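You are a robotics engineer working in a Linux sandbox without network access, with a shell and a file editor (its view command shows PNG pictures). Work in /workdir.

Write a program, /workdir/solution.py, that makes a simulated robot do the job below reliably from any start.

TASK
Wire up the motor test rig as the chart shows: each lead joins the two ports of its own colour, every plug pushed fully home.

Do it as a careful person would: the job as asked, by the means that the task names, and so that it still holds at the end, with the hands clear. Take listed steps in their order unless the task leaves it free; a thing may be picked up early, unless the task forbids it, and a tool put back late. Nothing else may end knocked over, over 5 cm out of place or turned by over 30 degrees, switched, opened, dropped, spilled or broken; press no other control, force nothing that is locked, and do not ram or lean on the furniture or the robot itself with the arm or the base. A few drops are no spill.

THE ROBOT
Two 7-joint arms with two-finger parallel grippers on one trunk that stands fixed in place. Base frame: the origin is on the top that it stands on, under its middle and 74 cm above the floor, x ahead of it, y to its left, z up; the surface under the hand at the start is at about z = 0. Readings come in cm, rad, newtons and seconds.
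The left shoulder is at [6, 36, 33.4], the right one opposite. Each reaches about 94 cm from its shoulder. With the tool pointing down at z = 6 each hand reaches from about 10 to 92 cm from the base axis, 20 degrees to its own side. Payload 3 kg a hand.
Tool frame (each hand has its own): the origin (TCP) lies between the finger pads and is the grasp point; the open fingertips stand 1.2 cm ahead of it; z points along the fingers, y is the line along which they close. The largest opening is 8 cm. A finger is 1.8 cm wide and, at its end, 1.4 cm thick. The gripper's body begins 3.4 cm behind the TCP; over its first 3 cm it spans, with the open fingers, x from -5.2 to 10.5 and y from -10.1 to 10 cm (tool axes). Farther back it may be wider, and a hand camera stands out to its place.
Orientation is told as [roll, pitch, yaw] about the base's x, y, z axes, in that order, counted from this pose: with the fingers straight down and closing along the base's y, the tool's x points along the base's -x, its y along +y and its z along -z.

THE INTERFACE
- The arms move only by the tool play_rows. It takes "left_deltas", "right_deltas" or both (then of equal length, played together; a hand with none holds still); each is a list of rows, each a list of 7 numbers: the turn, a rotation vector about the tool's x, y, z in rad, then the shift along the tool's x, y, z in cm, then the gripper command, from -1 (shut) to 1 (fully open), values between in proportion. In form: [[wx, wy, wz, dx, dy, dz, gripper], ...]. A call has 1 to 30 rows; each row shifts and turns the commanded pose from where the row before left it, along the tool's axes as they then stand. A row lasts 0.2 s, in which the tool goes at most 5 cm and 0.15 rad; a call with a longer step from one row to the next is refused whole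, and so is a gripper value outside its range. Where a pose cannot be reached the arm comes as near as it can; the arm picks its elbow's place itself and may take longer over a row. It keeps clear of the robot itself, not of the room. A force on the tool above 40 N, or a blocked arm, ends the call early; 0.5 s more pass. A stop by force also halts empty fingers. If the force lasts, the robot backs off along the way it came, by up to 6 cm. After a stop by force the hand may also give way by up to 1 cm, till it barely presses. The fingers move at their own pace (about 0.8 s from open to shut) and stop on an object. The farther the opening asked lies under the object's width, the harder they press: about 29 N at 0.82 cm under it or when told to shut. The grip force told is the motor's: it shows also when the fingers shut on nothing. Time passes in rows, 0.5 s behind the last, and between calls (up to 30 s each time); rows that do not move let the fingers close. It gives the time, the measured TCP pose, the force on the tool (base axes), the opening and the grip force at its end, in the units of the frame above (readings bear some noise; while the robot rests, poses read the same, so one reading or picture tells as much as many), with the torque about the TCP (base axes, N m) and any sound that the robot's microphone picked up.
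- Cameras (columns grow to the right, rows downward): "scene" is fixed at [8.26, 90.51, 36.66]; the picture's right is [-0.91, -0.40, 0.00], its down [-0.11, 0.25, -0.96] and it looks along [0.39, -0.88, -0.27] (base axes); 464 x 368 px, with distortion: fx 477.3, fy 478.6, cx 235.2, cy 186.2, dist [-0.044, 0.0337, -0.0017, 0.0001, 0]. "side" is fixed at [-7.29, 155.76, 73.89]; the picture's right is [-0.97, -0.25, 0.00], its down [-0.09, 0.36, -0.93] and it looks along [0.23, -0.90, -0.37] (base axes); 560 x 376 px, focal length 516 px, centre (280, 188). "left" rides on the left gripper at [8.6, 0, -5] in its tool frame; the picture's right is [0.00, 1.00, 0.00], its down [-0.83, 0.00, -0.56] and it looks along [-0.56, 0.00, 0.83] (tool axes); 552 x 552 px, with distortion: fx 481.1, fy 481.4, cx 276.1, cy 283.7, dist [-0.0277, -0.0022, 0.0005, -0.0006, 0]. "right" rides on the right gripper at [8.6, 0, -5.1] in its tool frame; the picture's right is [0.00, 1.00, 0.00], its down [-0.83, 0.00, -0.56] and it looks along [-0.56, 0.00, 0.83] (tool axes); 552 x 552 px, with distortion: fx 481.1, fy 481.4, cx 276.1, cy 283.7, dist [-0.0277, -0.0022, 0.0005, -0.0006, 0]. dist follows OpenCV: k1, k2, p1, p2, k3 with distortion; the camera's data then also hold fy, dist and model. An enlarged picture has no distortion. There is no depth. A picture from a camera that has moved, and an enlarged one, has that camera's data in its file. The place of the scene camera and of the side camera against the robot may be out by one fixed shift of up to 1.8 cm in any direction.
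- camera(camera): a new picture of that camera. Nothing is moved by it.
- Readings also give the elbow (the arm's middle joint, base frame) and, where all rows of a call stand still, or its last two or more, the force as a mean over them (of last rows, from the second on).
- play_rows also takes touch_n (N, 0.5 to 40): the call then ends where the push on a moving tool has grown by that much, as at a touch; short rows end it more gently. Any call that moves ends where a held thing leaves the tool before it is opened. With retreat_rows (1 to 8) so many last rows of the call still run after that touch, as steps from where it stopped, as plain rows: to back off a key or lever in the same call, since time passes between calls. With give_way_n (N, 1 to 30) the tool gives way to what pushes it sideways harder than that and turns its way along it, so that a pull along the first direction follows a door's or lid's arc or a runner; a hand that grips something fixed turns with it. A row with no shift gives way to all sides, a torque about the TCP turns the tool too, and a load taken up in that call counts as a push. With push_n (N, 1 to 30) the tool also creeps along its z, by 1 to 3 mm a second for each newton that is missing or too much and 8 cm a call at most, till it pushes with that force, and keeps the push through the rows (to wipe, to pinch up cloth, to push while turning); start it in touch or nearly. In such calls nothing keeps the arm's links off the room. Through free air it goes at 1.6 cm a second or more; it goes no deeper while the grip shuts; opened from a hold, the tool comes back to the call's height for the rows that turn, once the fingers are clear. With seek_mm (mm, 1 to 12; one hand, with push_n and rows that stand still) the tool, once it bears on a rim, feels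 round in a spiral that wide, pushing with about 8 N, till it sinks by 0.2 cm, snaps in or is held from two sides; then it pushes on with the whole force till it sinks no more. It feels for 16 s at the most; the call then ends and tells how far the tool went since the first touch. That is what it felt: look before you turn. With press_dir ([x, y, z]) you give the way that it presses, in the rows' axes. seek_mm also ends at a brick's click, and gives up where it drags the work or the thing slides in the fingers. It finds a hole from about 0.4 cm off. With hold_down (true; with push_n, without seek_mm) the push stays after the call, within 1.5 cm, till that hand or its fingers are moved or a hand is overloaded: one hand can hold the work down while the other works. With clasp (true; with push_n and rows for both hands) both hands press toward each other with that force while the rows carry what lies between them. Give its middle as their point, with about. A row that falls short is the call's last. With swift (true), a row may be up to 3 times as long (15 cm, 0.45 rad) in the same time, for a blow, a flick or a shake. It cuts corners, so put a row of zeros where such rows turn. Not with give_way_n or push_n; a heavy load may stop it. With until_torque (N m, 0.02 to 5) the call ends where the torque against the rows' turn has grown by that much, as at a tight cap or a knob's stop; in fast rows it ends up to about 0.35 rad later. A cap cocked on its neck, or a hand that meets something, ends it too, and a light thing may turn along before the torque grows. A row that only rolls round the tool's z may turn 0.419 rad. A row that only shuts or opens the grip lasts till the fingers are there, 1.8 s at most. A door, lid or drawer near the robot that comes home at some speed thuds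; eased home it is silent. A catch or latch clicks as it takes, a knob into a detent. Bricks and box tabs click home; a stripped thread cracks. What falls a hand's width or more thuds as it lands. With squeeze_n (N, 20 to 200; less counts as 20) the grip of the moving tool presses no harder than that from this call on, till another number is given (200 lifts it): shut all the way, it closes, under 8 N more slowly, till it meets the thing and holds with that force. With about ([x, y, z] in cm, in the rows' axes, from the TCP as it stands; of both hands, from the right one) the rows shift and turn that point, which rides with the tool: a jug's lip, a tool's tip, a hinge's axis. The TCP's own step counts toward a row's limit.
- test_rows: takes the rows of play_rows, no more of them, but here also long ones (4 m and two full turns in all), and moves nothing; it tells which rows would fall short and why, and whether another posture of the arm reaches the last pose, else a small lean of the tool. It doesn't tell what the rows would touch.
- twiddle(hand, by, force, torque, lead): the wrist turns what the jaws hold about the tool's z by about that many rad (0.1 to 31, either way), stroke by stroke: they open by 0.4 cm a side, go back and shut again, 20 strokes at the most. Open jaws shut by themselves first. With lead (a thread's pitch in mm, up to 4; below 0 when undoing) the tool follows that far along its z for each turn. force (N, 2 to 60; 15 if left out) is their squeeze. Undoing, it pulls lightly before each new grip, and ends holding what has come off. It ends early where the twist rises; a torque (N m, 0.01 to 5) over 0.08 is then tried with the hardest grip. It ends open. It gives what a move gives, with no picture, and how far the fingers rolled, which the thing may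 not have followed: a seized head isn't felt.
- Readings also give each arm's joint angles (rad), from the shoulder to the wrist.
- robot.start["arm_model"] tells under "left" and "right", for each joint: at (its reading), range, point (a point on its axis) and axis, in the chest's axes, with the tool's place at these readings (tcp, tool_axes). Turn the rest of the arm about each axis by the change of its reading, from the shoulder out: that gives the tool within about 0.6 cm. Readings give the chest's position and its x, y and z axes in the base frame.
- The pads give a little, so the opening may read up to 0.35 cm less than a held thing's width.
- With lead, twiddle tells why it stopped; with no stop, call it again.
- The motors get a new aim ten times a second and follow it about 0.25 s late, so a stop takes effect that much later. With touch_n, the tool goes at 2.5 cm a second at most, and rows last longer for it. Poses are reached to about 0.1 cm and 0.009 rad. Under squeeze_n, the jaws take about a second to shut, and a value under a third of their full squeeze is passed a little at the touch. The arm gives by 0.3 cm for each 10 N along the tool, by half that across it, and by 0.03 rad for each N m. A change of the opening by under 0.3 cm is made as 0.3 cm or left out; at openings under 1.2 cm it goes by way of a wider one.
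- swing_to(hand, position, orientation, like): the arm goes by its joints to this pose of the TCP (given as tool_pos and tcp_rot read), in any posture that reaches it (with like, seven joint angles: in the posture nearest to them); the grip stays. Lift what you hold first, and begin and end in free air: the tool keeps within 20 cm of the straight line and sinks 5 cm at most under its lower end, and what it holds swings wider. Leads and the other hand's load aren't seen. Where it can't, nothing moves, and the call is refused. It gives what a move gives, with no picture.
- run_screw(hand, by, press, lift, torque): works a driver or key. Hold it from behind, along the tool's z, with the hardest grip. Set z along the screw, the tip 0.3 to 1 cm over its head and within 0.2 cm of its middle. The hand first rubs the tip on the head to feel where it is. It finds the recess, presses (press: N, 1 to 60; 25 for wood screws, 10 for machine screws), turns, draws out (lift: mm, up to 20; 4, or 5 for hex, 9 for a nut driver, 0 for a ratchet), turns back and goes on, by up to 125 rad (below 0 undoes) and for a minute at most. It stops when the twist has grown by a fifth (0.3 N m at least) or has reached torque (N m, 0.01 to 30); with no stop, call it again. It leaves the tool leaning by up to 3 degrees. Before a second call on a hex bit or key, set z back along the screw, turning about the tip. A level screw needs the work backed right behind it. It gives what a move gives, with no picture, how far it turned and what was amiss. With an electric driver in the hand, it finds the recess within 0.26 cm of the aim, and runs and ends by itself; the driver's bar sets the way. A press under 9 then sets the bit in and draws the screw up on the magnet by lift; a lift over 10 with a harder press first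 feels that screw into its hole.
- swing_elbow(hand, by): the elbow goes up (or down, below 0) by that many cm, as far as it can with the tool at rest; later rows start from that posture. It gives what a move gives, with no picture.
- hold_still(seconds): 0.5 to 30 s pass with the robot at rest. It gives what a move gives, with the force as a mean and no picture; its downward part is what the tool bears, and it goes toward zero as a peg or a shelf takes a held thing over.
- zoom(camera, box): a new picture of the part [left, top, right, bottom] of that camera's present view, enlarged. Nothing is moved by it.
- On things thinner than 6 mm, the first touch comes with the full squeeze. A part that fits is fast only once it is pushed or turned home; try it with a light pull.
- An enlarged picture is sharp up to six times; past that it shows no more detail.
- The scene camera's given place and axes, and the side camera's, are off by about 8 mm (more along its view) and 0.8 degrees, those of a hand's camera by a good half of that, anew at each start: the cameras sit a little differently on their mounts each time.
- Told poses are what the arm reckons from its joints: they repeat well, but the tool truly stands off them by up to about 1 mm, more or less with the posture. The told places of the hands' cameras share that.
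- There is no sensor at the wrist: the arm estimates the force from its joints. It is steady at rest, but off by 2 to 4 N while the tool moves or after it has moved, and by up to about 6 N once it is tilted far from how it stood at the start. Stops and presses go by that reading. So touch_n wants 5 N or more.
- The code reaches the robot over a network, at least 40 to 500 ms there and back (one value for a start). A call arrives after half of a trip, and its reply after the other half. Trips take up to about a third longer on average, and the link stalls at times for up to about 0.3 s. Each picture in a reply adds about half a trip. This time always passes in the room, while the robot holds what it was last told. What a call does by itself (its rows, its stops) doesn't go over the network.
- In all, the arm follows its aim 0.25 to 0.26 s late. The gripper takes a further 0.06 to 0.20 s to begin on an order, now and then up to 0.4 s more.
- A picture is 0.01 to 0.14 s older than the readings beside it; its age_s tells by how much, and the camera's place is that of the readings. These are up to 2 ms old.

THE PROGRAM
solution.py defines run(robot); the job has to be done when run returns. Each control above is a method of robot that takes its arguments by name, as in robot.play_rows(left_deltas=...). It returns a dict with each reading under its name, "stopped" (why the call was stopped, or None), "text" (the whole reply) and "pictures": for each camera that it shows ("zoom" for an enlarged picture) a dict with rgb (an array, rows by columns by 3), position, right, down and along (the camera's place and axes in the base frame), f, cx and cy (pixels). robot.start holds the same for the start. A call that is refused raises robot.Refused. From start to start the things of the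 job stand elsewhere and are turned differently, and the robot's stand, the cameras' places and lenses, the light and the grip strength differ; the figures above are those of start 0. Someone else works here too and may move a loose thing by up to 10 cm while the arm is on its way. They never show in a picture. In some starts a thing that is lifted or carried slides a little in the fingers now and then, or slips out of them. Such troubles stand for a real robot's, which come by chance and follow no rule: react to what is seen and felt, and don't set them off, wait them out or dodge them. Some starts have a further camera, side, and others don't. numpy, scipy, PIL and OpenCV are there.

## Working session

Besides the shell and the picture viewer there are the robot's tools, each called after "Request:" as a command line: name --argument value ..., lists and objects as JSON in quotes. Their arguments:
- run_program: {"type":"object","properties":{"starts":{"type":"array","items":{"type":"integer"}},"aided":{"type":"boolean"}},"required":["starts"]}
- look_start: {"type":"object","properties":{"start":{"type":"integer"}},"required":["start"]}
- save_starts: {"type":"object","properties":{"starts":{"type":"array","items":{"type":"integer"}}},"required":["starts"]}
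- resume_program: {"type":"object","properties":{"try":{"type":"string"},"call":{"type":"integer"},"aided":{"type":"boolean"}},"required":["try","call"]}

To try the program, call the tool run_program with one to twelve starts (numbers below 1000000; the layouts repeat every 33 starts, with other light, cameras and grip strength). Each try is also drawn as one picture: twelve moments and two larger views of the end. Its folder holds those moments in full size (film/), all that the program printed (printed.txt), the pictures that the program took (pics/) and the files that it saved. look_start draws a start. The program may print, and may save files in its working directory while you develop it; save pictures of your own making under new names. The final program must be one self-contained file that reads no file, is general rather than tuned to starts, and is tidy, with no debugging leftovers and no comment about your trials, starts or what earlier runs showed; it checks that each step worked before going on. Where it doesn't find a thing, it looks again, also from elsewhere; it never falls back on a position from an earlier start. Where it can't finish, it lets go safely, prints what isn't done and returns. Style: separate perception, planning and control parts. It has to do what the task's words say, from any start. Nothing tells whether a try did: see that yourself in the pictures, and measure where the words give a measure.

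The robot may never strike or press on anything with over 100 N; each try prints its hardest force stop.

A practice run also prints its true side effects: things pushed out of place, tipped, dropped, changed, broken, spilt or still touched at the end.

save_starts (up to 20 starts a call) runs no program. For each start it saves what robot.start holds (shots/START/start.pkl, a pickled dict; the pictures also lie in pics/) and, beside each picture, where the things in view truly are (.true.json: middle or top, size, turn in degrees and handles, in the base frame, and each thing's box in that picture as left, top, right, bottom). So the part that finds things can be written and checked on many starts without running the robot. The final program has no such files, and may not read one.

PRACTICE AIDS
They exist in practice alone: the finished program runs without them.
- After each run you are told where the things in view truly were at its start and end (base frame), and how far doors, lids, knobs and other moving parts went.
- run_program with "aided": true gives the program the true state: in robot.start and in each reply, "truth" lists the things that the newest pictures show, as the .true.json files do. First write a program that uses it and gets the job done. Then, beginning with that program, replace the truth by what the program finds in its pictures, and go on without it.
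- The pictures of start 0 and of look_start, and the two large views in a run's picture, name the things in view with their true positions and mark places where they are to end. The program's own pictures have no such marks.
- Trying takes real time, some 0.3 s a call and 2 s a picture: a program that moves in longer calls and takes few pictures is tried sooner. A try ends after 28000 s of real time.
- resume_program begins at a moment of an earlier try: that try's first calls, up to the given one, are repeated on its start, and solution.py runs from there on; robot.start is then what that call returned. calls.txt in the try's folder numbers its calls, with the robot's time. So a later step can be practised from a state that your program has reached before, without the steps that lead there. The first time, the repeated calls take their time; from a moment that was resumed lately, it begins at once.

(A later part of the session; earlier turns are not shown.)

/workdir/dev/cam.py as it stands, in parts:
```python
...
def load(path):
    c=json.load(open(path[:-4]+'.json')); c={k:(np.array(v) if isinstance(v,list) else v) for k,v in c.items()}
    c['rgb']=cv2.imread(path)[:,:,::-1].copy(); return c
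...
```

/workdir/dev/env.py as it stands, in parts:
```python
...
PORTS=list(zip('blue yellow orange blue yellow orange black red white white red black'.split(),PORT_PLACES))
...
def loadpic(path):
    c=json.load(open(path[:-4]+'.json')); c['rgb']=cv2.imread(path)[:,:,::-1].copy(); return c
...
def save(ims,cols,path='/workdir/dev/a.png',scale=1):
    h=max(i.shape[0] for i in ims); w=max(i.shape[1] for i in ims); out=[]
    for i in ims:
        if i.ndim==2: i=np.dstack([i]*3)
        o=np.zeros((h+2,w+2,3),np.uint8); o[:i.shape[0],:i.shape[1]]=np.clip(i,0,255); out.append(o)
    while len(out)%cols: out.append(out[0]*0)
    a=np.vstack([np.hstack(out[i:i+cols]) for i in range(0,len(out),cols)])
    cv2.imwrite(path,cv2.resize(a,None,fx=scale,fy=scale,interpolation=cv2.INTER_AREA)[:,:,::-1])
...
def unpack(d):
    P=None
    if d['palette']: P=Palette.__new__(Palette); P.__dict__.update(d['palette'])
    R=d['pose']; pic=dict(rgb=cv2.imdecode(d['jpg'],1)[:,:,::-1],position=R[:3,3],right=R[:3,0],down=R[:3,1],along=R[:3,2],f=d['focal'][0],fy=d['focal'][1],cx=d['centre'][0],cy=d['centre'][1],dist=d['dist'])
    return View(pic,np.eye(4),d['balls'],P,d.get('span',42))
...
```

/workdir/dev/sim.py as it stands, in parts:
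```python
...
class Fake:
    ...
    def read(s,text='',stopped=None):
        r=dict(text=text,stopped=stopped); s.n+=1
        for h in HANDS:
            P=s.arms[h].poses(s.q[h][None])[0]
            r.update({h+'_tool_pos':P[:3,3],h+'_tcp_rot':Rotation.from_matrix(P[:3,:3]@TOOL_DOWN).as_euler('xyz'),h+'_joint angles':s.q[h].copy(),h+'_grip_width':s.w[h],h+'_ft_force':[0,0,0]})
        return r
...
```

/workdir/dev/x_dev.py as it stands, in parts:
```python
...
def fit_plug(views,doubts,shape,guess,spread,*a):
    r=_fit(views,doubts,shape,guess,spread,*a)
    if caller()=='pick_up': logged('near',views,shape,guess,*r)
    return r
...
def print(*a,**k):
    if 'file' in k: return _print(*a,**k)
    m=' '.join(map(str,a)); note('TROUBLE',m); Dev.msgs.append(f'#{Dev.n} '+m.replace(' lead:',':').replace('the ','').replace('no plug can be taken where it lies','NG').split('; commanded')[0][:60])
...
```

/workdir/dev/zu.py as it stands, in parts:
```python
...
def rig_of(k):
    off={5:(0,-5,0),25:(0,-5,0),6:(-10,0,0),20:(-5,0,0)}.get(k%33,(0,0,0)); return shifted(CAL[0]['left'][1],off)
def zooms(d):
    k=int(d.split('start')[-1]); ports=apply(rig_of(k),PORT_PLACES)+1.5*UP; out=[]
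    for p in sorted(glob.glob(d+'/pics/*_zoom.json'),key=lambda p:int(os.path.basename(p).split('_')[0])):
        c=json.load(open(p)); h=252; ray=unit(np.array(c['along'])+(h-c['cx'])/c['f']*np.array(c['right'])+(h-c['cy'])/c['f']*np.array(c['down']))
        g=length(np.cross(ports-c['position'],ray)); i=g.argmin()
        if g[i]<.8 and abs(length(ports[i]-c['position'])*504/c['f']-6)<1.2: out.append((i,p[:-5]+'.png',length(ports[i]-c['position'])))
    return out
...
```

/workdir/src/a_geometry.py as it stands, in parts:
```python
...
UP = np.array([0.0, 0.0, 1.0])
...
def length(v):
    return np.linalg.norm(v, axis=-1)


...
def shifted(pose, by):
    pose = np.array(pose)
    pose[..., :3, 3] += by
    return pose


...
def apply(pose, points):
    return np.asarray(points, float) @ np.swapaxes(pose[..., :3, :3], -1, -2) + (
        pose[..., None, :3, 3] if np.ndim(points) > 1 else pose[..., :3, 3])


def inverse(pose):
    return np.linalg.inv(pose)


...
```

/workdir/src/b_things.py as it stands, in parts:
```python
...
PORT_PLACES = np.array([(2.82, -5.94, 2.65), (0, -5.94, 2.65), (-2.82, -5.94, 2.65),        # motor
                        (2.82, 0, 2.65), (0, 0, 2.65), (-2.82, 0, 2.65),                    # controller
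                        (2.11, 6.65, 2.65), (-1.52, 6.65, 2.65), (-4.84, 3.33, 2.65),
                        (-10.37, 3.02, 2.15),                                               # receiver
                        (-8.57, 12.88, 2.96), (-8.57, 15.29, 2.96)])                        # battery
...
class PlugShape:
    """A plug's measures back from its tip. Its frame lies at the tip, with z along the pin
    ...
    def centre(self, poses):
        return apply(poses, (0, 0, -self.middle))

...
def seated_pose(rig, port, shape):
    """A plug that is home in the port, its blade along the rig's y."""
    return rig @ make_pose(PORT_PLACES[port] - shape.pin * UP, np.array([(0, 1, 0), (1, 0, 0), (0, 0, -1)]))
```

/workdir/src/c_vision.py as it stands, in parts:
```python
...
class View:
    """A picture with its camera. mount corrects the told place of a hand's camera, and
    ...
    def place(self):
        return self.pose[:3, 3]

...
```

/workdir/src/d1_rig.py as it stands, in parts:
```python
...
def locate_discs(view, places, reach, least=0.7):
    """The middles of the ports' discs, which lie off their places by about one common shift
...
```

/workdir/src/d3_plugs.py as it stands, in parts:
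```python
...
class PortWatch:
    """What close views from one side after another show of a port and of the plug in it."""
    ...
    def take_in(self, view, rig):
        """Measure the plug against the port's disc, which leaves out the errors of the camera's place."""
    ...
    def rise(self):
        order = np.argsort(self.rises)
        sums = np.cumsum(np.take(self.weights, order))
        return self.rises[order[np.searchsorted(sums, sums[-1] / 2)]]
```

View /workdir/dev/a.png

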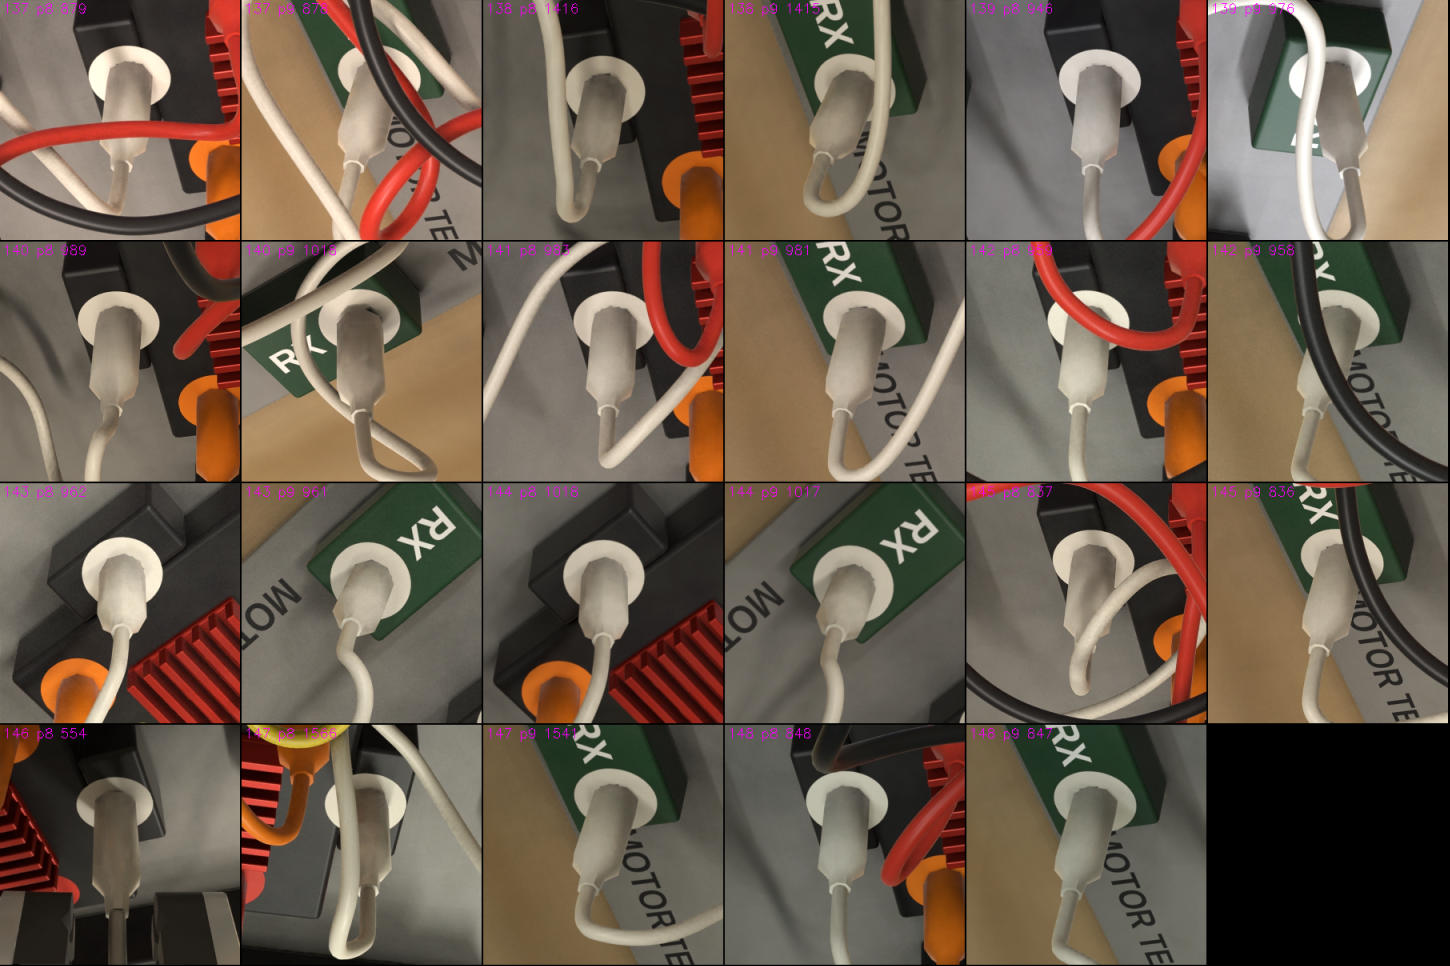

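```bash
cd /workdir && python3 - <<'EOF'
import re
s=open('dev/zu.py').read()
s=s.replace("if g[i]<.8 and abs(length(ports[i]-c['position'])*504/c['f']-6)<1.2:","if g[i]<1.2 and abs(length(ports[i]-c['position'])*504/c['f']-6)<1.5:")
open('dev/zu.py','w').write(s)
EOF
python3 dev/zu.py '092_start14[06]' 8,9 4 4
```

```text
(no output)
```

View /workdir/dev/a.png

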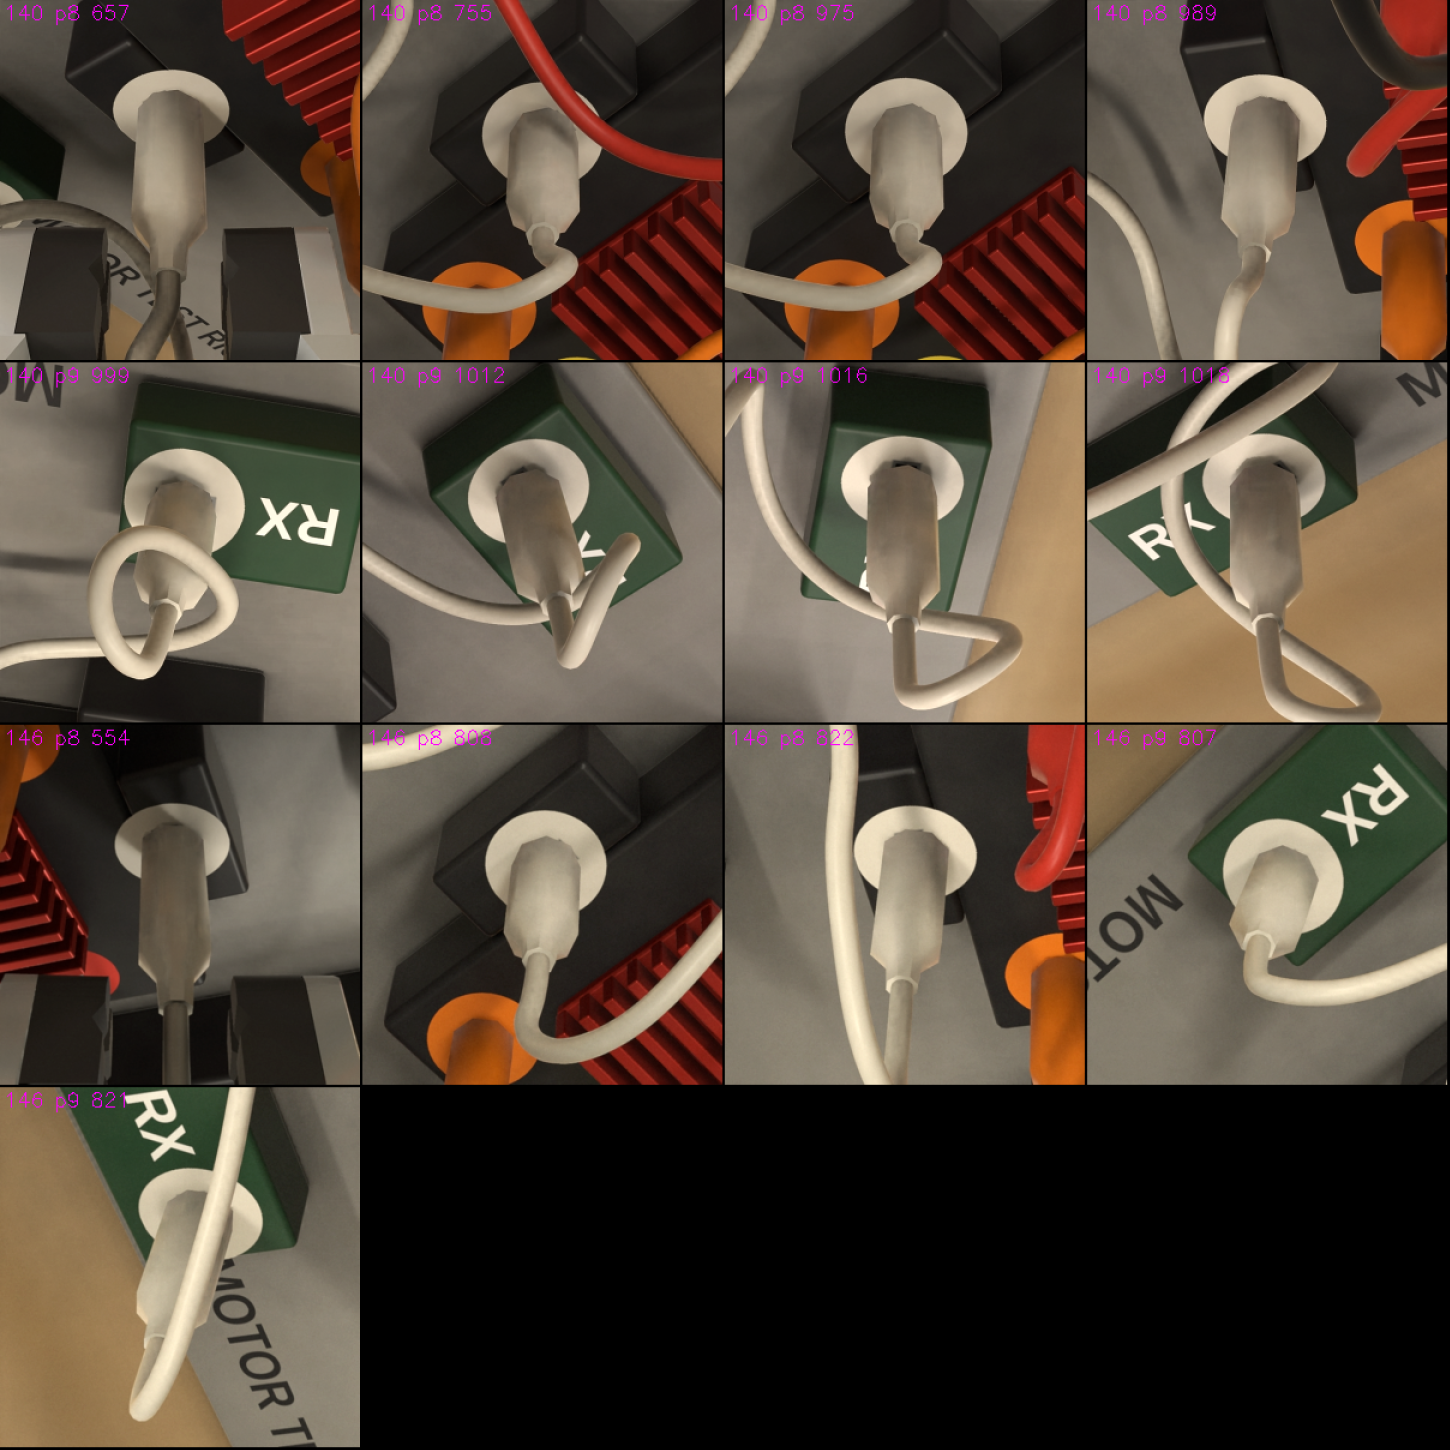

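```bash
cd /workdir && sed -n '1,/^def fit_plug/p' src/d3_plugs.py | sed -n '/^def outline/,$p'; sed -n '/^def locate_discs/,/^def /p;/^def hole_contrast/,/^def /p' src/d1_rig.py src/d2_colours.py src/d3_plugs.py; cat src/b_things.py | sed -n '1,63p'
```

```text
def outline(view, pose, corners, spacing=0.08):
    """Points (in the plug's frame) on the outline of a convex part, with the outline's outward normals."""
    pixels = view.project(apply(pose, corners))
    hull = cv2.convexHull(np.float32(pixels), returnPoints=False)[:, 0]
    hull = np.r_[hull, hull[0]]
    sides = np.diff(pixels[hull], axis=0)
    way = np.r_[0, np.cumsum(length(sides))]
    marks = np.arange(0, way[-1], spacing * view.scale(pose[:3, 3]))
    normals = unit(sides[np.searchsorted(way, marks, "right") - 1, ::-1] * (1, -1))
    return np.column_stack([np.interp(marks, way, corners[hull, i]) for i in range(3)]), normals


def plug_edges(view, shape, pose, bladed):
    """For each of the plug's parts: the points of its outline, their normals, and whether it is the blade."""
    def turned(*rings):
        return np.concatenate([ring(radius, 8 if bladed else 32) - behind * UP for behind, radius in rings])

    def before(behind, corners):
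        points, normals = outline(view, pose, corners)
        return points[-points[:, 2] < behind], normals[-points[:, 2] < behind], False

    face, eye = (shape.pin, shape.radius), apply(inverse(pose), view.place)
    yield before(shape.neck - 0.05, turned(face, (shape.shoulder, shape.radius), (shape.neck, 0.25)))
    if unit(eye)[2] > 0.25:
        yield before(shape.neck, turned(face))
    if not shape.keyed:
        yield before(shape.pin - 0.35, turned((0.05, 0.13), (0.2, 0.2), (shape.pin, 0.2)))
    elif bladed:
        for corners in blade_faces(shape, eye):
            points, normals = outline(view, pose, corners, 0.05)
            to_face = (shape.pin + points[:, 2:]) / (points[:, 2:] - eye[2])
            hidden = length((points + to_face * (eye - points))[:, :2]) < shape.radius + 0.05
            free = ~(hidden & (eye[2] < -shape.pin)) & (points[:, 2] > 0.08 - shape.pin)
            yield points[free], normals[free], True


def blade_faces(shape, eye):
    """The corners of those faces of a blade that are well seen from a place in the plug's frame."""
    signs, middle = np.array(list(itertools.product((-1, 1), repeat=3))), -shape.pin / 2 * UP
    corners = middle + signs * (BLADE_WIDTH, BLADE_THICKNESS, shape.pin) / 2
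    return [corners[signs[:, axis] * facing > 0] for axis, facing in enumerate(unit(eye - middle))
            if abs(facing) > 0.05 and (axis < 2 or facing > 0)]


def edge_strengths(view, pixels, width, from_dark):
    """How clearly the colour changes, or turns lighter, at each of the pixels, which run in rows (0 to 1)."""
    profiles = np.pad(np.log(lookup(view.image, pixels) + 8), ((0, 0), (width, width), (0, 0)), "edge")
    sums = np.cumsum(profiles, 1)
    steps = (sums[:, 2 * width:] + sums[:, :-2 * width] - 2 * sums[:, width:-width]) / (0.55 * width)
    return np.tanh(length(np.maximum(steps, 0) if from_dark else steps))


def edge_terms(view, shape, pose, reach, freedoms):
    """For points on the plug's outline: how a small move of the plug shifts them outward, their normals,
    and how far out the picture has the edge (cm; NaN where it has none)."""
    scale, offsets, rows = view.scale(shape.centre(pose)), np.linspace(-1, 1, 41) * (reach + 0.06), []
    spacing = offsets[1] - offsets[0]
    for points, normals, is_blade in plug_edges(view, shape, pose, freedoms == 6):
        shown = view.shows(apply(pose, points))
        points, normals = points[shown], normals[shown]
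        pixels = view.project(apply(pose, points))
        steps = edge_strengths(view, pixels[:, None] + normals[:, None] * offsets[:, None] * scale,
                               max(int((0.07 if freedoms == 6 else 0.11) / spacing), 3), is_blade)
        at = np.clip((steps - 0.2 * np.abs(offsets) / reach).argmax(1), 1, len(offsets) - 2)
        before, peak, after = (np.take_along_axis(steps, at[:, None] + d, 1)[:, 0] for d in (-1, 0, 1))
        fraction = np.clip((before - after) / np.minimum(2 * (before + after - 2 * peak), -1e-6), -0.5, 0.5)
        found = np.where(peak > 0.35, offsets[at] + (fraction + 0.5) * spacing, np.nan)
        moves = [view.project(apply(pose @ shape.nudge(0.01 * axis), points)) - pixels for axis in np.eye(freedoms)]
        rows.append(((np.array(moves) * normals).sum(-1).T / (0.01 * scale), normals, found))
    return [np.concatenate(column) for column in zip(*rows)]


def fit_outline(views, doubts, shape, guess, spread, first=0.0, reaches=(0.45, 0.35, 0.22, 0.15, 0.12)):
    """Lay the plug's outline on the pictures. doubts tells by how much each view may be shifted (cm), and
    spread by how much the guess may be off (as in PlugShape.nudge; a sixth value brings in the blade).
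    Gives the pose and, for each view, by how much the outline's points miss their edges."""
    count = len(spread)
    values = np.r_[first + np.zeros(count), np.zeros(3 * len(views))]
    spread = np.r_[spread, np.ravel([(doubt, doubt, 0.03) for doubt in doubts])]
    for reach in reaches:
        terms, misses, pose = [], [], guess @ shape.nudge(values[:count])
        for view, at in zip(views, itertools.count(count, 3)):
            slide = values[at:at + 2] @ view.pose[:3, :2].T
            moves, normals, found = edge_terms(view, shape, shifted(pose, slide), reach, count)
            terms.append(np.pad(moves, ((0, 0), (0, 3 * len(views)))))
            terms[-1][:, at:at + 3] = np.column_stack([normals, np.ones(len(normals))])
            misses.append(found - values[at + 2])
        valid = np.isfinite(np.concatenate(misses))
        all_terms, all_misses = np.concatenate(terms)[valid], np.concatenate(misses)[valid]
        change = np.zeros(len(values))
        for noise in reach * np.array([1, 0.5, 0.3, 0.2, 0.15]):
            weights = 1 / (0.05 ** 2 * (1 + ((all_misses - all_terms @ change) / noise) ** 2))
            change = np.linalg.solve(all_terms.T * weights @ all_terms + np.diag(spread ** -2.0),
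                                     all_terms.T * weights @ all_misses - values / spread ** 2)
        values += change
    misses = [np.nan_to_num(miss - term @ change, nan=1) for term, miss in zip(terms, misses)]
    return guess @ shape.nudge(values[:count]), misses


def fit_plug(*arguments):
def locate_discs(view, places, reach, least=0.7):
    """The middles of the ports' discs, which lie off their places by about one common shift
    within reach; NaN where less than the least share of a disc's rim is seen."""
    brightness = cv2.GaussianBlur(view.image.max(-1), (0, 0), 0.7)

    def snap(middles, reach, step):
        shifts = grid((-reach, -reach), (reach, reach), step, 0).reshape(-1, 1, 1, 3)
        inner, outer = (view.sample(shifts + middles[:, None] + ring(DISC_RADIUS + d, 12), brightness)
                        for d in (-0.12, 0.15))
        return middles + shifts[np.clip(np.log((inner + 15) / (outer + 15)), -0.2, 0.3).sum((1, 2)).argmax(), 0]

    rays, radii = ring(1.0), DISC_RADIUS + np.linspace(-0.16, 0.16, 33)
    terms = np.column_stack([rays[:, :2], np.ones(len(rays))])
    discs = []
    for place in snap(places, reach, 0.13):
        place = snap(place[None], 0.42, 0.07)[0]
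        for _ in range(2):
            drop = -np.gradient(view.sample(place + rays[:, None] * radii[:, None], brightness), axis=1)
            drop = np.maximum(drop - 0.5 * drop.max(1, keepdims=True), 0) + 1e-9
            fit, misses = robust_fit(terms, drop @ radii / drop.sum(1), 0.015)
            place = place + (*fit[:2], 0)
        good = np.mean(np.abs(misses) < 0.035) > least and view.shows(place + 1.2 * rays).all()
        discs.append(place if good else np.full(3, np.nan))
    return np.array(discs)


def robust_fit(terms, values, scale):
def hole_contrast(view, rig, port, keyed):
    """How much darker a port's hole looks than its rim, in most directions; about 0 where a plug hides it."""
    rays = ring(1.0, 16)
    inner, outer = (rays * size for size in (((0.05, 0.25, 0), (0.3, 0.68, 0)) if keyed else (0.08, 0.26)))
    middles = PORT_PLACES[port] + grid((-0.1, -0.1), (0.11, 0.11), 0.033, 0).reshape(-1, 1, 3)
    hole, rim = (view.sample(apply(rig, middles + spots)).max(-1) for spots in (inner, outer))
    return np.quantile(np.log((rim + 10) / (hole + 10)), 0.2, axis=1).max() * view.shows(apply(rig, PORT_PLACES[port]))
def chroma(rgb):
# =============================================================================
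# The things of the job
# =============================================================================

FINGERTIP, PAD = 1.2, 1.8
CABLE_LENGTH = 22.0
DISC_RADIUS = 1.07
BLADE_WIDTH, BLADE_THICKNESS = 0.8, 0.25
COLOURS = ("blue", "yellow", "orange", "white", "red", "black")     # so each lead leans over filled ports

# The ports' places on the rig, whose origin lies on the table.
PORT_PLACES = np.array([(2.82, -5.94, 2.65), (0, -5.94, 2.65), (-2.82, -5.94, 2.65),        # motor
                        (2.82, 0, 2.65), (0, 0, 2.65), (-2.82, 0, 2.65),                    # controller
                        (2.11, 6.65, 2.65), (-1.52, 6.65, 2.65), (-4.84, 3.33, 2.65),
                        (-10.37, 3.02, 2.15),                                               # receiver
                        (-8.57, 12.88, 2.96), (-8.57, 15.29, 2.96)])                        # battery
PORT_COUNT = len(PORT_PLACES)

# Low and high corners of the rig's parts.
RIG_PLATE = ((-12.7, -12.2, 0), (5.2, 17.8, 0.5))
RIG_PARTS = [((-4.2, -7.2, 0), (4.2, -4.7, 2.65)),      # motor terminals
             ((-3.0, -11.4, 0), (4.1, -7.2, 4.1)),      # motor
             ((-3.2, -11.8, 0), (-2.7, -7.2, 4.5)),     # its mount
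             ((-4.7, -10.2, 1.6), (-3.2, -8.5, 3.3)),   # its pinion
             ((-4.3, -1.2, 0), (4.2, 7.9, 2.65)),       # controller
             ((-5.9, 1.5, 0), (-4.2, 5.1, 2.65)),       # its signal socket
             ((-2.4, 1.5, 0), (3.8, 5.2, 3.8)),         # its heat sink
             ((-11.6, 1.8, 0), (-8.9, 6.1, 2.15)),      # receiver
             ((-10.4, 11.6, 0), (3.9, 16.7, 3.1))]      # battery

CHART_WIDTH, CHART_HEIGHT, CHART_LEAN = 42.0, 26.5, 25 * DEG


class PlugShape:
    """A plug's measures back from its tip. Its frame lies at the tip, with z along the pin
    and x along the wide side of a flat blade. It turns about its middle, or where fingers have it in the hold."""

    def __init__(self, colour, hold=None):
        self.colour, self.keyed = colour, colour == "white"
        self.pin_colour = "black" if self.keyed else "brass"
        self.pin, self.radius = (0.92, 0.6) if self.keyed else (1.38, 0.55)
        self.shoulder = self.pin + 2.47
        self.middle = (self.pin + self.shoulder) / 2
        self.neck = self.shoulder + 0.43
        self.end = self.neck + 0.43
        self.pivot = self.middle if hold is None else (hold[2, 3] - FINGERTIP + self.shoulder) / 2

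    @staticmethod
    def points(poses, *behind):
        return apply(poses, [(0, 0, -s) for s in behind])

    def centre(self, poses):
        return apply(poses, (0, 0, -self.middle))

    def nudge(self, values):
        """A shift along the plug's x, y and z, and a turn about x, y and maybe z through the pivot."""
        pivot = make_pose((0, 0, -self.pivot))
        return pivot @ small_pose(np.r_[values, 0][:6]) @ inverse(pivot)


def seated_pose(rig, port, shape):
    """A plug that is home in the port, its blade along the rig's y."""
    return rig @ make_pose(PORT_PLACES[port] - shape.pin * UP, np.array([(0, 1, 0), (1, 0, 0), (0, 0, -1)]))
```

```bash
cd /workdir && cat src/c_vision.py; sed -n '/^class Palette/,/^class /p' src/d2_colours.py | head -60
```

```text
# =============================================================================
# Perception: the rig, the chart, the leads and their plugs
# =============================================================================

class View:
    """A picture with its camera. mount corrects the told place of a hand's camera, and
    balls (centres, radii) are parts of the robot that may be in the way. It shows about span cm across."""

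    def __init__(self, picture, mount=np.eye(4), balls=((), ()), palette=None, span=42):
        axes = np.column_stack([picture["right"], picture["down"], picture["along"]])
        self.told = make_pose(picture["position"], Rotation.from_matrix(axes).as_matrix())
        self.pose = self.told @ mount
        self.image = np.ascontiguousarray(picture["rgb"], np.float32)
        self.focal = np.array([picture["f"], picture.get("fy", picture["f"])])
        self.centre = np.array([picture["cx"], picture["cy"]])
        self.dist = picture.get("dist", (0, 0, 0, 0, 0))
        self.depth = self.ball_depths(self.local(np.reshape(balls[0], (-1, 3))), np.array(balls[1]))
        self.depth[:2] = self.depth[-2:] = self.depth[:, :2] = self.depth[:, -2:] = 0
        self.shares = palette.shares(self.image, span) if palette else {}

    @property
    def place(self):
        return self.pose[:3, 3]

    def local(self, points):
        return (np.asarray(points, float) - self.place) @ self.pose[:3, :3]

    def ball_depths(self, centres, radii):
        """For each pixel, the depth of the nearest ball that covers it."""
        size = self.image.shape[1::-1]
        pixels = np.stack(np.meshgrid(*(np.arange(1.5, n, 4) for n in size)), -1)
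        rays = unit(np.dstack([(pixels - self.centre) / self.focal, np.ones(pixels.shape[:2])]))
        along = rays @ centres.T
        covered = (along > 0) & (along ** 2 > (centres ** 2).sum(1) - radii ** 2)
        depths = np.min(np.where(covered, centres[:, 2], 1e3), -1, initial=1e3)
        return cv2.resize(np.float32(depths), size, interpolation=cv2.INTER_NEAREST)

    def scale(self, point):
        """Pixels to the cm at the point."""
        return self.focal[0] / max(self.local(point)[2], 1)

    def project(self, points):
        local = self.local(points)
        depth = np.maximum(local[..., 2], 1e-3)
        x, y = local[..., 0] / depth, local[..., 1] / depth
        k1, k2, p1, p2, k3 = self.dist
        r2 = np.minimum(x * x + y * y, 1.5)
        radial = 1 + r2 * (k1 + r2 * (k2 + r2 * k3))
        bent = np.stack([x * radial + 2 * p1 * x * y + p2 * (r2 + 2 * x * x),
                         y * radial + 2 * p2 * x * y + p1 * (r2 + 2 * y * y)], -1)
        return np.clip(bent * self.focal + self.centre, -1e4, 1e4)

    def shows(self, points):
        """Whether the points lie in the picture, and not behind the robot."""
        depth = self.local(points)[..., 2]
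        return (depth > 1) & (depth < self.sample(points, self.depth))

    def sample(self, points, image=None):
        """The picture's (or another image's) values where the points appear."""
        return lookup(self.image if image is None else image, self.project(points))


def lookup(image, pixels):
    places = np.asarray(pixels, np.float32).reshape(-1, 2)
    padded = np.resize(places, (len(places) // 512 + 1, 512, 2))
    values = cv2.remap(image, padded, None, cv2.INTER_LINEAR, borderMode=cv2.BORDER_REPLICATE)
    return values.reshape(-1, *image.shape[2:])[:len(places)].reshape(np.shape(pixels)[:-1] + image.shape[2:])


def ring(radius, count=40):
    return radius * np.array([flat(angle) for angle in np.arange(count) * 2 * np.pi / count])


def grid(low, high, step, height):
    """Points on a level plane; x grows with the rows and y with the columns."""
    x, y = np.meshgrid(*map(np.arange, low[:2], high[:2], np.broadcast_to(step, 2)), indexing="ij")
    return np.stack([x, y, np.full_like(x, height, float)], -1)
class Palette:
    """How one camera shows colours, gauged on the rig's grey plate and on the table around it."""

    HUES = {"red": (0.89, -0.11), "orange": (0.53, -0.71), "yellow": (0.09, -0.94), "blue": (-0.32, 0.68)}

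    def __init__(self, view, rig):
        plate = view.sample(apply(rig, grid((-10, -10), (-6, 0), 0.5, RIG_PLATE[1][2]).reshape(-1, 3)))
        around = apply(rig, grid((-24, -20), (5, 26), 0.7, 0).reshape(-1, 3))
        table = view.sample(around[view.shows(around) & (box_distance(apply(inverse(rig), around), *RIG_PLATE) > 1)])
        self.grey = np.median(chroma(plate), 0)
        self.tints = {"grey": np.zeros(2), "table": np.median(chroma(table), 0) - self.grey, **self.HUES}
        self.level = np.median(lightness(table))

    def port_colour(self, view, place):
        face = np.median(view.sample(place + ring(0.62)), 0)
        name = min(["grey", *self.HUES], key=lambda name: length(chroma(face) - self.grey - self.tints[name]))
        if name == "grey":
            return "white" if lightness(face) > self.level else "black"
        return name

    def shares(self, image, span):
        """For each colour, how far each pixel has it (0 to 1). On a light grey, white has to be lighter still."""
        image = cv2.GaussianBlur(image, (0, 0), 0.7)
        tint = chroma(image) - self.grey.astype(np.float32)
        clipped = soft_step((image - 245) / 5)
        fits = {}
        for name, centre in self.tints.items():
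            strength = np.clip(tint @ unit(centre) / length(centre), 0.7, 1.5) if name in self.HUES else np.float32(1)
            misses = tint - strength[..., None] * np.float32(centre)
            misses[..., 0] += clipped[..., 0] * np.clip(-misses[..., 0], 0, 0.25)
            misses[..., 1] *= 1 - 0.4 * clipped[..., 1] * (misses[..., 1] > 0)
            fits[name] = 1 / (0.006 + (misses ** 2).sum(-1, dtype=np.float32)) ** 2
        total = sum(fits.values())
        shares = {name: fit / total for name, fit in fits.items()}
        light = lightness(image) - self.level
        nearby = [cv2.GaussianBlur(cv2.resize(a, (24, 24), interpolation=cv2.INTER_AREA), (0, 0), 1.5)
                  for a in (light * shares["table"], shares["table"] + 0.03)]
        light -= cv2.resize(nearby[0] / nearby[1], light.shape[::-1])
        white = shares["grey"] * soft_step((light + 0.05) / 0.25)
        outshone = soft_step((surroundings(light, span) + 0.13 - light) / 0.07)
        shares["white"] = white * (1 - outshone * np.minimum(2 * surroundings(white, span), 1))
        dark = shares["table"] * soft_step((-0.55 - light) / 0.15)
        shares["black"] = shares["grey"] * soft_step((-0.3 - light) / 0.25) + dark
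        shares["table"] -= dark
        shares["brass"] = shares["yellow"] + shares["orange"]
        return {name: np.float32(share) for name, share in shares.items()}


def pair_ports(views, palette, rig):
    """For each colour its two ports, the outer one first; empty unless a view shows two of each."""
    outward = np.argsort(-length(PORT_PLACES - (0, 3, 0)))
    for view in views:
        names = [palette.port_colour(view, place) for place in apply(rig, PORT_PLACES)]
        if all(names.count(colour) == 2 for colour in COLOURS):
            return {colour: [port for port in outward if names[port] == colour] for colour in COLOURS}
    return {}


class Floor:
```

```bash
cd /workdir && cat > dev/zm.py <<'EOF'
# zm.py GLOB ports n : re-measure the last n port zooms of unaided runs
__name__='x'; exec(open('/workdir/dev/zu.py').read())
for d in sorted(glob.glob('/workdir/runs/'+sys.argv[1])):
    Z=zooms(d); rig=rig_of(int(d.split('start')[-1]))
    for p in map(int,sys.argv[2].split(',')):
        out=[]
        for _,f,far in [z for z in Z if z[0]==p][-int(sys.argv[3]):]:
            v=View(loadpic(f)); place=apply(rig,PORT_PLACES[p]); off=np.nan_to_num(locate_discs(v,place[None],.6,.45)[0]-place)
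            w=PortWatch(p,PlugShape(PORTS[p][0])); w.take_in(v,shifted(rig,off)); out.append(f'{os.path.basename(f).split("_")[0]}:{w.rises[0]:.2f}({w.weights[0]:.2f})')
        print(d[-3:],p,' '.join(out))
EOF
python3 dev/zm.py 092_start140 9 14; python3 dev/zm.py 092_start144 6 16; python3 dev/zm.py '092*' 8,9 3; cat > dev/zs.py <<'EOF'
exec(open('/workdir/dev/env.py').read())
import collections
R=collections.defaultdict(list)
for d in sorted(sum([glob.glob('/workdir/runs/'+g) for g in sys.argv[1:]],[])):
    for p,z in pickle.load(open(d+'/zooms.pkl','rb')):
        if z['who']=='watch_ports' and not z['open'] and z['fit']>0:
            t=z['true'][0] if z['true'] else None
            R[(PORTS[p][0] if PORTS[p][0] in('white','black') else 'hue',None if t is None else abs(t))].append((z['rise'],z['weight']))
for k in sorted(R,key=str):
    a=np.array(R[k]); g=a[a[:,1]>.08]
    print(k,len(a),np.percentile(a[:,0],[2,10,50,90,98]),'| w>.08',len(g),len(g) and np.percentile(g[:,0],[2,10,50,90,98]))
EOF
python3 dev/zs.py '084*' '085*' '089*' '091*'
```

```text
140 9 583:0.07(0.18) 590:0.09(0.21) 754:0.20(0.10) 764:0.09(0.14) 770:0.08(0.21) 777:0.06(0.17) 779:0.06(0.26) 781:0.05(0.21) 974:0.19(0.10) 988:0.10(0.17) 999:0.10(0.11) 1012:0.01(0.20) 1016:0.06(0.26) 1018:0.02(0.26)
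144 6 760:0.26(0.01) 885:0.29(0.14) 908:0.04(0.16) 942:0.04(0.18) 956:0.38(0.17) 964:-0.05(0.02) 973:0.34(0.05) 976:0.80(0.17) 979:0.31(0.18) 996:0.02(0.21) 1022:0.22(0.16) 1036:0.36(0.13) 1044:0.35(0.00) 1056:0.24(0.26) 1060:0.00(0.18) 1062:0.43(0.02)
137 8 622:-0.02(0.34) 865:0.05(0.19) 879:-0.01(0.17)
137 9 548:0.01(0.16) 864:-0.02(0.17) 878:-0.08(0.16)
138 8 1326:0.06(0.06) 1403:0.11(0.13) 1416:0.03(0.16)
138 9 1297:-0.05(0.18) 1402:-0.07(0.12) 1415:-0.02(0.13)
139 8 869:-0.03(0.22) 932:0.07(0.13) 946:-0.04(0.23)
139 9 971:-0.02(0.16) 976:-0.02(0.01) 978:0.00(0.20)
140 8 755:-0.01(0.13) 975:0.05(0.14) 989:-0.02(0.20)
140 9 1012:0.01(0.20) 1016:0.06(0.26) 1018:0.02(0.26)
141 8 718:0.03(0.28) 968:0.05(0.14) 983:-0.02(0.20)
141 9 652:0.02(0.08) 967:0.02(0.13) 981:-0.01(0.17)
142 8 696:0.05(0.21) 945:0.06(0.19) 959:-0.02(0.21)
142 9 635:0.03(0.14) 944:0.13(0.12) 958:0.08(0.19)
143 8 673:0.05(0.09) 962:0.05(0.09) 976:0.86(0.00)
143 9 541:-0.19(0.00) 672:-0.13(0.07) 961:-0.12(0.08)
144 8 952:-0.05(0.24) 1018:0.04(0.16) 1032:-0.05(0.24)
144 9 951:0.66(0.01) 1017:-0.02(0.12) 1031:0.61(0.00)
145 8 569:0.02(0.17) 823:0.05(0.11) 837:-0.03(0.16)
145 9 497:0.07(0.08) 822:-0.03(0.08) 836:-0.17(0.18)
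146 8 554:-0.00(0.25) 808:0.05(0.15) 822:-0.03(0.22)
146 9 807:-0.10(0.06) 821:0.05(0.14)
147 8 1550:0.01(0.24) 1561:0.29(0.04) 1566:-0.05(0.10)
147 9 1510:0.01(0.20) 1527:-0.08(0.08) 1541:0.03(0.15)
148 8 560:0.02(0.32) 834:0.03(0.15) 848:-0.03(0.26)
148 9 491:-0.08(0.26) 833:0.02(0.12) 847:0.01(0.26)
('black', None) 1 [0.83 0.83 0.83 0.83 0.83] | w>.08 0 0
('black', np.float64(0.0)) 817 [-0.15 -0.08 -0.02  0.21  0.58] | w>.08 596 [-0.15 -0.09 -0.03  0.22  0.48]
('black', np.float64(0.3)) 12 [0.1  0.28 0.35 0.43 0.46] | w>.08 11 [0.1  0.28 0.33 0.39 0.42]
('hue', np.float64(0.0)) 2913 [-0.07 -0.03  0.01  0.08  0.4 ] | w>.08 2338 [-0.06 -0.03  0.    0.04  0.31]
('hue', np.float64(0.1)) 64 [-0.02  0.01  0.08  0.41  0.77] | w>.08 49 [-0.02  0.01  0.07  0.2   0.36]
('hue', np.float64(0.2)) 65 [0.03 0.06 0.23 0.35 0.42] | w>.08 48 [0.03 0.06 0.22 0.34 0.44]
('hue', np.float64(0.3)) 12 [0.13 0.14 0.36 0.47 0.71] | w>.08 9 [0.13 0.14 0.37 0.53 0.73]
('white', None) 621 [-0.1  -0.05  0.03  0.11  0.29] | w>.08 550 [-0.09 -0.04  0.03  0.11  0.27]
('white', np.float64(0.2)) 49 [-0.11 -0.07 -0.    0.07  0.23] | w>.08 45 [-0.08 -0.07 -0.    0.07  0.23]
```

```bash
cd /workdir && cat > dev/zg.py <<'EOF'
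# group logged port views into checks -> dev/cache/checks.pkl
exec(open('/workdir/dev/env.py').read())
import re
G=[]
for d in sorted(sum([glob.glob('/workdir/runs/'+g) for g in ('077*','078*','084*','085*','089*','091*')],[])):
    try: Z=pickle.load(open(d+'/zooms.pkl','rb'))
    except Exception: continue
    starts=[];n=0
    for l in open(d+'/log.txt'):
        if m:=re.match(r'\s+#(\d+)',l): n=int(m[1])
        elif l.startswith('> watch_ports'): starts.append(n)
    C={}
    for p,z in Z:
        if z['who']=='watch_ports': C.setdefault((p,int(np.searchsorted(starts,z['n']))),[]).append(z)
    for (p,c),L in C.items():
        if sum(z['fit'] for z in L)<=0: continue
        place=apply(L[-1]['rig'],PORT_PLACES[p])
        T=[t for z in L for t in z['truth'] or () if 'plug' in t['name'] and length((t['centre']-place)[:2])<.6]
        true=T[-1]['centre'][2]-PORT_PLACES[p][2] if T else None
        G.append(dict(run=d[-12:],port=p,check=c,last=c==len(starts),true=true,tilt=T[-1].get('tilt') if T else None,views=[{k:v for k,v in z.items() if k not in('truth','palette')}|dict(palette=None) for z in L]))
pickle.dump(G,open('/workdir/dev/cache/checks.pkl','wb'))
import collections
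print(len(G),sorted(collections.Counter((round(g['true'],2),'w' if g['port'] in(8,9) else 'r') for g in G if g['true'] is not None).items()))
print(collections.Counter(len(g['views']) for g in G))
EOF
python3 dev/zg.py | cut -c1-1500; ls -la dev/cache/checks.pkl
```

```text
3966 [((np.float64(1.04), 'r'), 426), ((np.float64(1.05), 'r'), 2378), ((np.float64(1.14), 'r'), 12), ((np.float64(1.15), 'r'), 122), ((np.float64(1.24), 'r'), 3), ((np.float64(1.25), 'r'), 15), ((np.float64(1.25), 'w'), 44), ((np.float64(1.35), 'r'), 6)]
Counter({1: 2305, 2: 809, 3: 394, 4: 213, 6: 174, 5: 71})
-rw-r--r-- 1 agent agent 895651645 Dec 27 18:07 dev/cache/checks.pkl
```

```bash
cd /workdir && cat > dev/zj.py <<'EOF'
exec(open('/workdir/dev/env.py').read())
from multiprocessing import Pool
import os
if not os.path.exists('/workdir/dev/cache/checks2.pkl'):
    G=pickle.load(open('/workdir/dev/cache/checks.pkl','rb'))
    for g in G: g['rise']=None if g['true'] is None else round(g['true']-(1.25 if g['port'] in(8,9) else 1.05),1)
    S=[g for g in G if len(g['views'])>=5 or (g['rise'] or 0)>.15]
    pickle.dump(S,open('/workdir/dev/cache/checks2.pkl','wb'))
S=pickle.load(open('/workdir/dev/cache/checks2.pkl','rb'))
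def prep(g):
    V,D=[],[]
    for z in g['views']:
        v=unpack(z); place=apply(z['rig'],PORT_PLACES[g['port']]); off=locate_discs(v,place[None],.2,.45)[0]-place; seen=length(off)<.35
        v.pose=inverse(z['rig'])@shifted(v.pose,-off if seen else np.zeros(3)); V.append(v); D.append(.01 if seen else .08)
    return V,D
def med(g):
    w=PortWatch(0,None); w.rises=[z['rise'] for z in g['views']]; w.weights=[z['weight'] for z in g['views']]; return w.rise()
def one(g):
    V,D=prep(g); sh=PlugShape(PORTS[g['port']][0]); seat=seated_pose(np.eye(4),g['port'],sh); out=[med(g)]
    for spread,reaches in (((.02,.02,.3,.02,.02),(.2,.12,.1)),((.02,.02,.3,.02,.02),(.12,.1,.08))):
        R=[fit_plug(V,D,sh,shifted(seat,r*UP),spread,0.,reaches) for r in (0,.2,.4,.7)]
        p,f=max(R,key=lambda r:sum(r[1])); out.append((sh.centre(p)-sh.centre(seat))[2])
    return out
if __name__=='__main__':
    t=time.time()
    with Pool(2) as P: R=np.array(P.map(one,S))
    pickle.dump(R,open('/workdir/dev/cache/zj.pkl','wb')); print(len(S),time.time()-t)
    kind=np.array([PORTS[g['port']][0] if g['port'] in(6,11,8,9) else 'hue' for g in S]); T=np.array([-1 if g['rise'] is None else abs(g['rise']) for g in S])
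    for k in ('hue','black','white'):
        for t in (-1,0,.1,.2,.3):
            m=(kind==k)&(T==t)
            if m.any(): print(k,t,m.sum(),*[f'| {np.percentile(R[m,i],[0,10,50,90,100])} >.1:{(R[m,i]>.1).sum()}' for i in range(R.shape[1])])
EOF
OMP_NUM_THREADS=1 python3 dev/zj.py
```

```text
248 77.45955181121826
hue 0 97 | [-0.08 -0.03 -0.    0.04  0.13] >.1:3 | [-0.05 -0.03  0.    0.04  0.08] >.1:0 | [-0.04 -0.02  0.    0.05  0.07] >.1:0
hue 0.1 17 | [-0.    0.03  0.08  0.18  0.78] >.1:5 | [-0.    0.02  0.11  0.2   0.72] >.1:10 | [-0.    0.02  0.12  0.2   0.72] >.1:10
hue 0.2 15 | [0.08 0.11 0.2  0.33 0.34] >.1:13 | [0.09 0.14 0.24 0.31 0.33] >.1:14 | [0.08 0.13 0.22 0.33 0.33] >.1:13
hue 0.3 4 | [0.3  0.3  0.32 0.35 0.37] >.1:4 | [0.27 0.29 0.33 0.33 0.34] >.1:4 | [0.26 0.27 0.33 0.36 0.36] >.1:4
black 0 67 | [-0.11 -0.08 -0.04  0.03  0.36] >.1:5 | [-0.1  -0.07 -0.04 -0.01  0.04] >.1:0 | [-0.08 -0.05 -0.04 -0.02  0.71] >.1:1
black 0.1 4 | [0.02 0.02 0.02 0.12 0.16] >.1:1 | [0.02 0.06 0.14 0.16 0.16] >.1:3 | [0.02 0.05 0.14 0.16 0.17] >.1:3
black 0.2 3 | [0.01 0.05 0.19 0.23 0.24] >.1:2 | [0.02 0.06 0.22 0.26 0.26] >.1:2 | [0.19 0.19 0.22 0.26 0.27] >.1:3
black 0.3 2 | [0.33 0.34 0.35 0.36 0.37] >.1:2 | [0.32 0.32 0.33 0.33 0.34] >.1:2 | [0.24 0.25 0.3  0.34 0.36] >.1:2
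white -1 36 | [-0.07 -0.02  0.07  0.27  0.48] >.1:11 | [-0.05 -0.01  0.05  0.17  0.18] >.1:17 | [-0.05 -0.01  0.09  0.16  0.32] >.1:18
white 0 3 | [0.03 0.03 0.03 0.07 0.08] >.1:0 | [-0.01 -0.01 -0.   -0.   -0.  ] >.1:0 | [-0.01 -0.    0.    0.01  0.01] >.1:0
```

```bash
cd /workdir && cat > dev/zk.py <<'EOF'
__name__='x'; exec(open('/workdir/dev/zj.py').read())
R=pickle.load(open('/workdir/dev/cache/zj.pkl','rb')); ims=[]; seen=set()
for g,r in zip(S,R):
    if g['port'] in(8,9) and (r>.1).any() or g['rise'] and g['rise']>.15 and (r<.1).any():
        print(g['run'],g['port'],g['check'],'LAST'*g['last'],g['rise'],r,np.array([z['rise'] for z in g['views']]))
        if g['port'] in(8,9) and r[1]>.1 and (g['run'],g['port']) not in seen:
            seen.add((g['run'],g['port']))
            for z in (g['views'][1],g['views'][-2],g['views'][-1]):
                im=np.clip(cv2.resize(unpack(z).image,(420,420),interpolation=cv2.INTER_AREA)[40:280,90:330]*1.2,0,255).astype(np.uint8); cv2.putText(im,f'{g["run"][-3:]} p{g["port"]} {r[1]:.2f}',(3,16),0,.55,(255,0,255),1); ims.append(im)
save(ims[:24],6)
EOF
python3 dev/zk.py | cut -c1-150
```

```text
/078_start82 6 3  0.2 [0.01 0.02 0.19] [0.01]
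/078_start84 8 12  None [0.28 0.17 0.17] [0.14 0.13 0.28 0.31 0.14 0.32]
/078_start85 9 8  None [0.13 0.03 0.02] [ 0.05 -0.07 -0.    0.17  0.13  0.08]
/078_start86 9 3  None [0.26 0.   0.02] [ 0.29  0.26 -0.01 -0.08 -0.06 -0.11]
/078_start86 9 13  None [0.27 0.12 0.14] [0.39 0.27 0.01 0.   0.01]
/078_start86 9 15  None [0.48 0.06 0.14] [ 0.44  0.48 -0.02 -0.02  0.04]
/078_start87 8 1  None [0.23 0.04 0.32] [ 0.4   0.23  0.74  0.86 -0.07  0.29]
/084_start93 3 1  0.2 [0.12 0.11 0.08] [0.12 0.13 0.06 0.06 0.3  0.3 ]
/084_start93 2 5  0.2 [0.08 0.28 0.25] [0.08]
/084_start93 2 6  0.2 [0.1  0.09 0.33] [0.1]
085_start104 9 12  None [0.11 0.11 0.12] [0.18 0.13 0.11 0.07 0.04 0.07]
089_start115 3 6  0.2 [0.2  0.26 0.08] [0.35 0.17 0.16 0.16 0.25 0.2 ]
089_start123 8 8  None [0.22 0.14 0.2 ] [0.22 0.06 0.01 0.36 0.17 0.58]
091_start125 9 1  None [0.08 0.16 0.16] [0.34 0.22 0.17 0.04 0.08 0.04]
091_start125 9 2  None [0.08 0.1  0.15] [0.29 0.23 0.08 0.07 0.08 0.04]
091_start125 9 3  None [0.13 0.14 0.14] [0.25 0.19 0.08 0.03 0.13 0.08]
091_start134 9 1  None [0.32 0.17 0.18] [0.32 0.05 0.41 0.46 0.1  0.16]
091_start135 9 1  None [0.08 0.14 0.15] [0.28 0.08 0.34 0.12 0.05 0.04]
091_start135 9 2  None [0.08 0.15 0.12] [ 0.37  0.21  0.04  0.08 -0.03  0.06]
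091_start135 9 3  None [0.04 0.18 0.06] [ 0.4   0.23  0.08 -0.01  0.02  0.04]
091_start135 9 4  None [0.08 0.17 0.14] [0.28 0.27 0.06 0.17 0.01 0.08]
091_start135 9 5  None [0.08 0.14 0.12] [ 0.21  0.26  0.03 -0.05  0.09  0.08]
091_start135 9 6  None [0.06 0.16 0.14] [ 0.28  0.27  0.06 -0.06  0.03  0.07]
091_start135 9 7  None [0.06 0.16 0.14] [ 0.28  0.27  0.06 -0.05  0.03  0.12]
091_start135 9 8  None [0.07 0.12 0.12] [0.24 0.19 0.03 0.03 0.03 0.07]
091_start135 9 10  None [0.2  0.1  0.11] [0.03 0.07 0.09 0.44 0.2  0.11]
```

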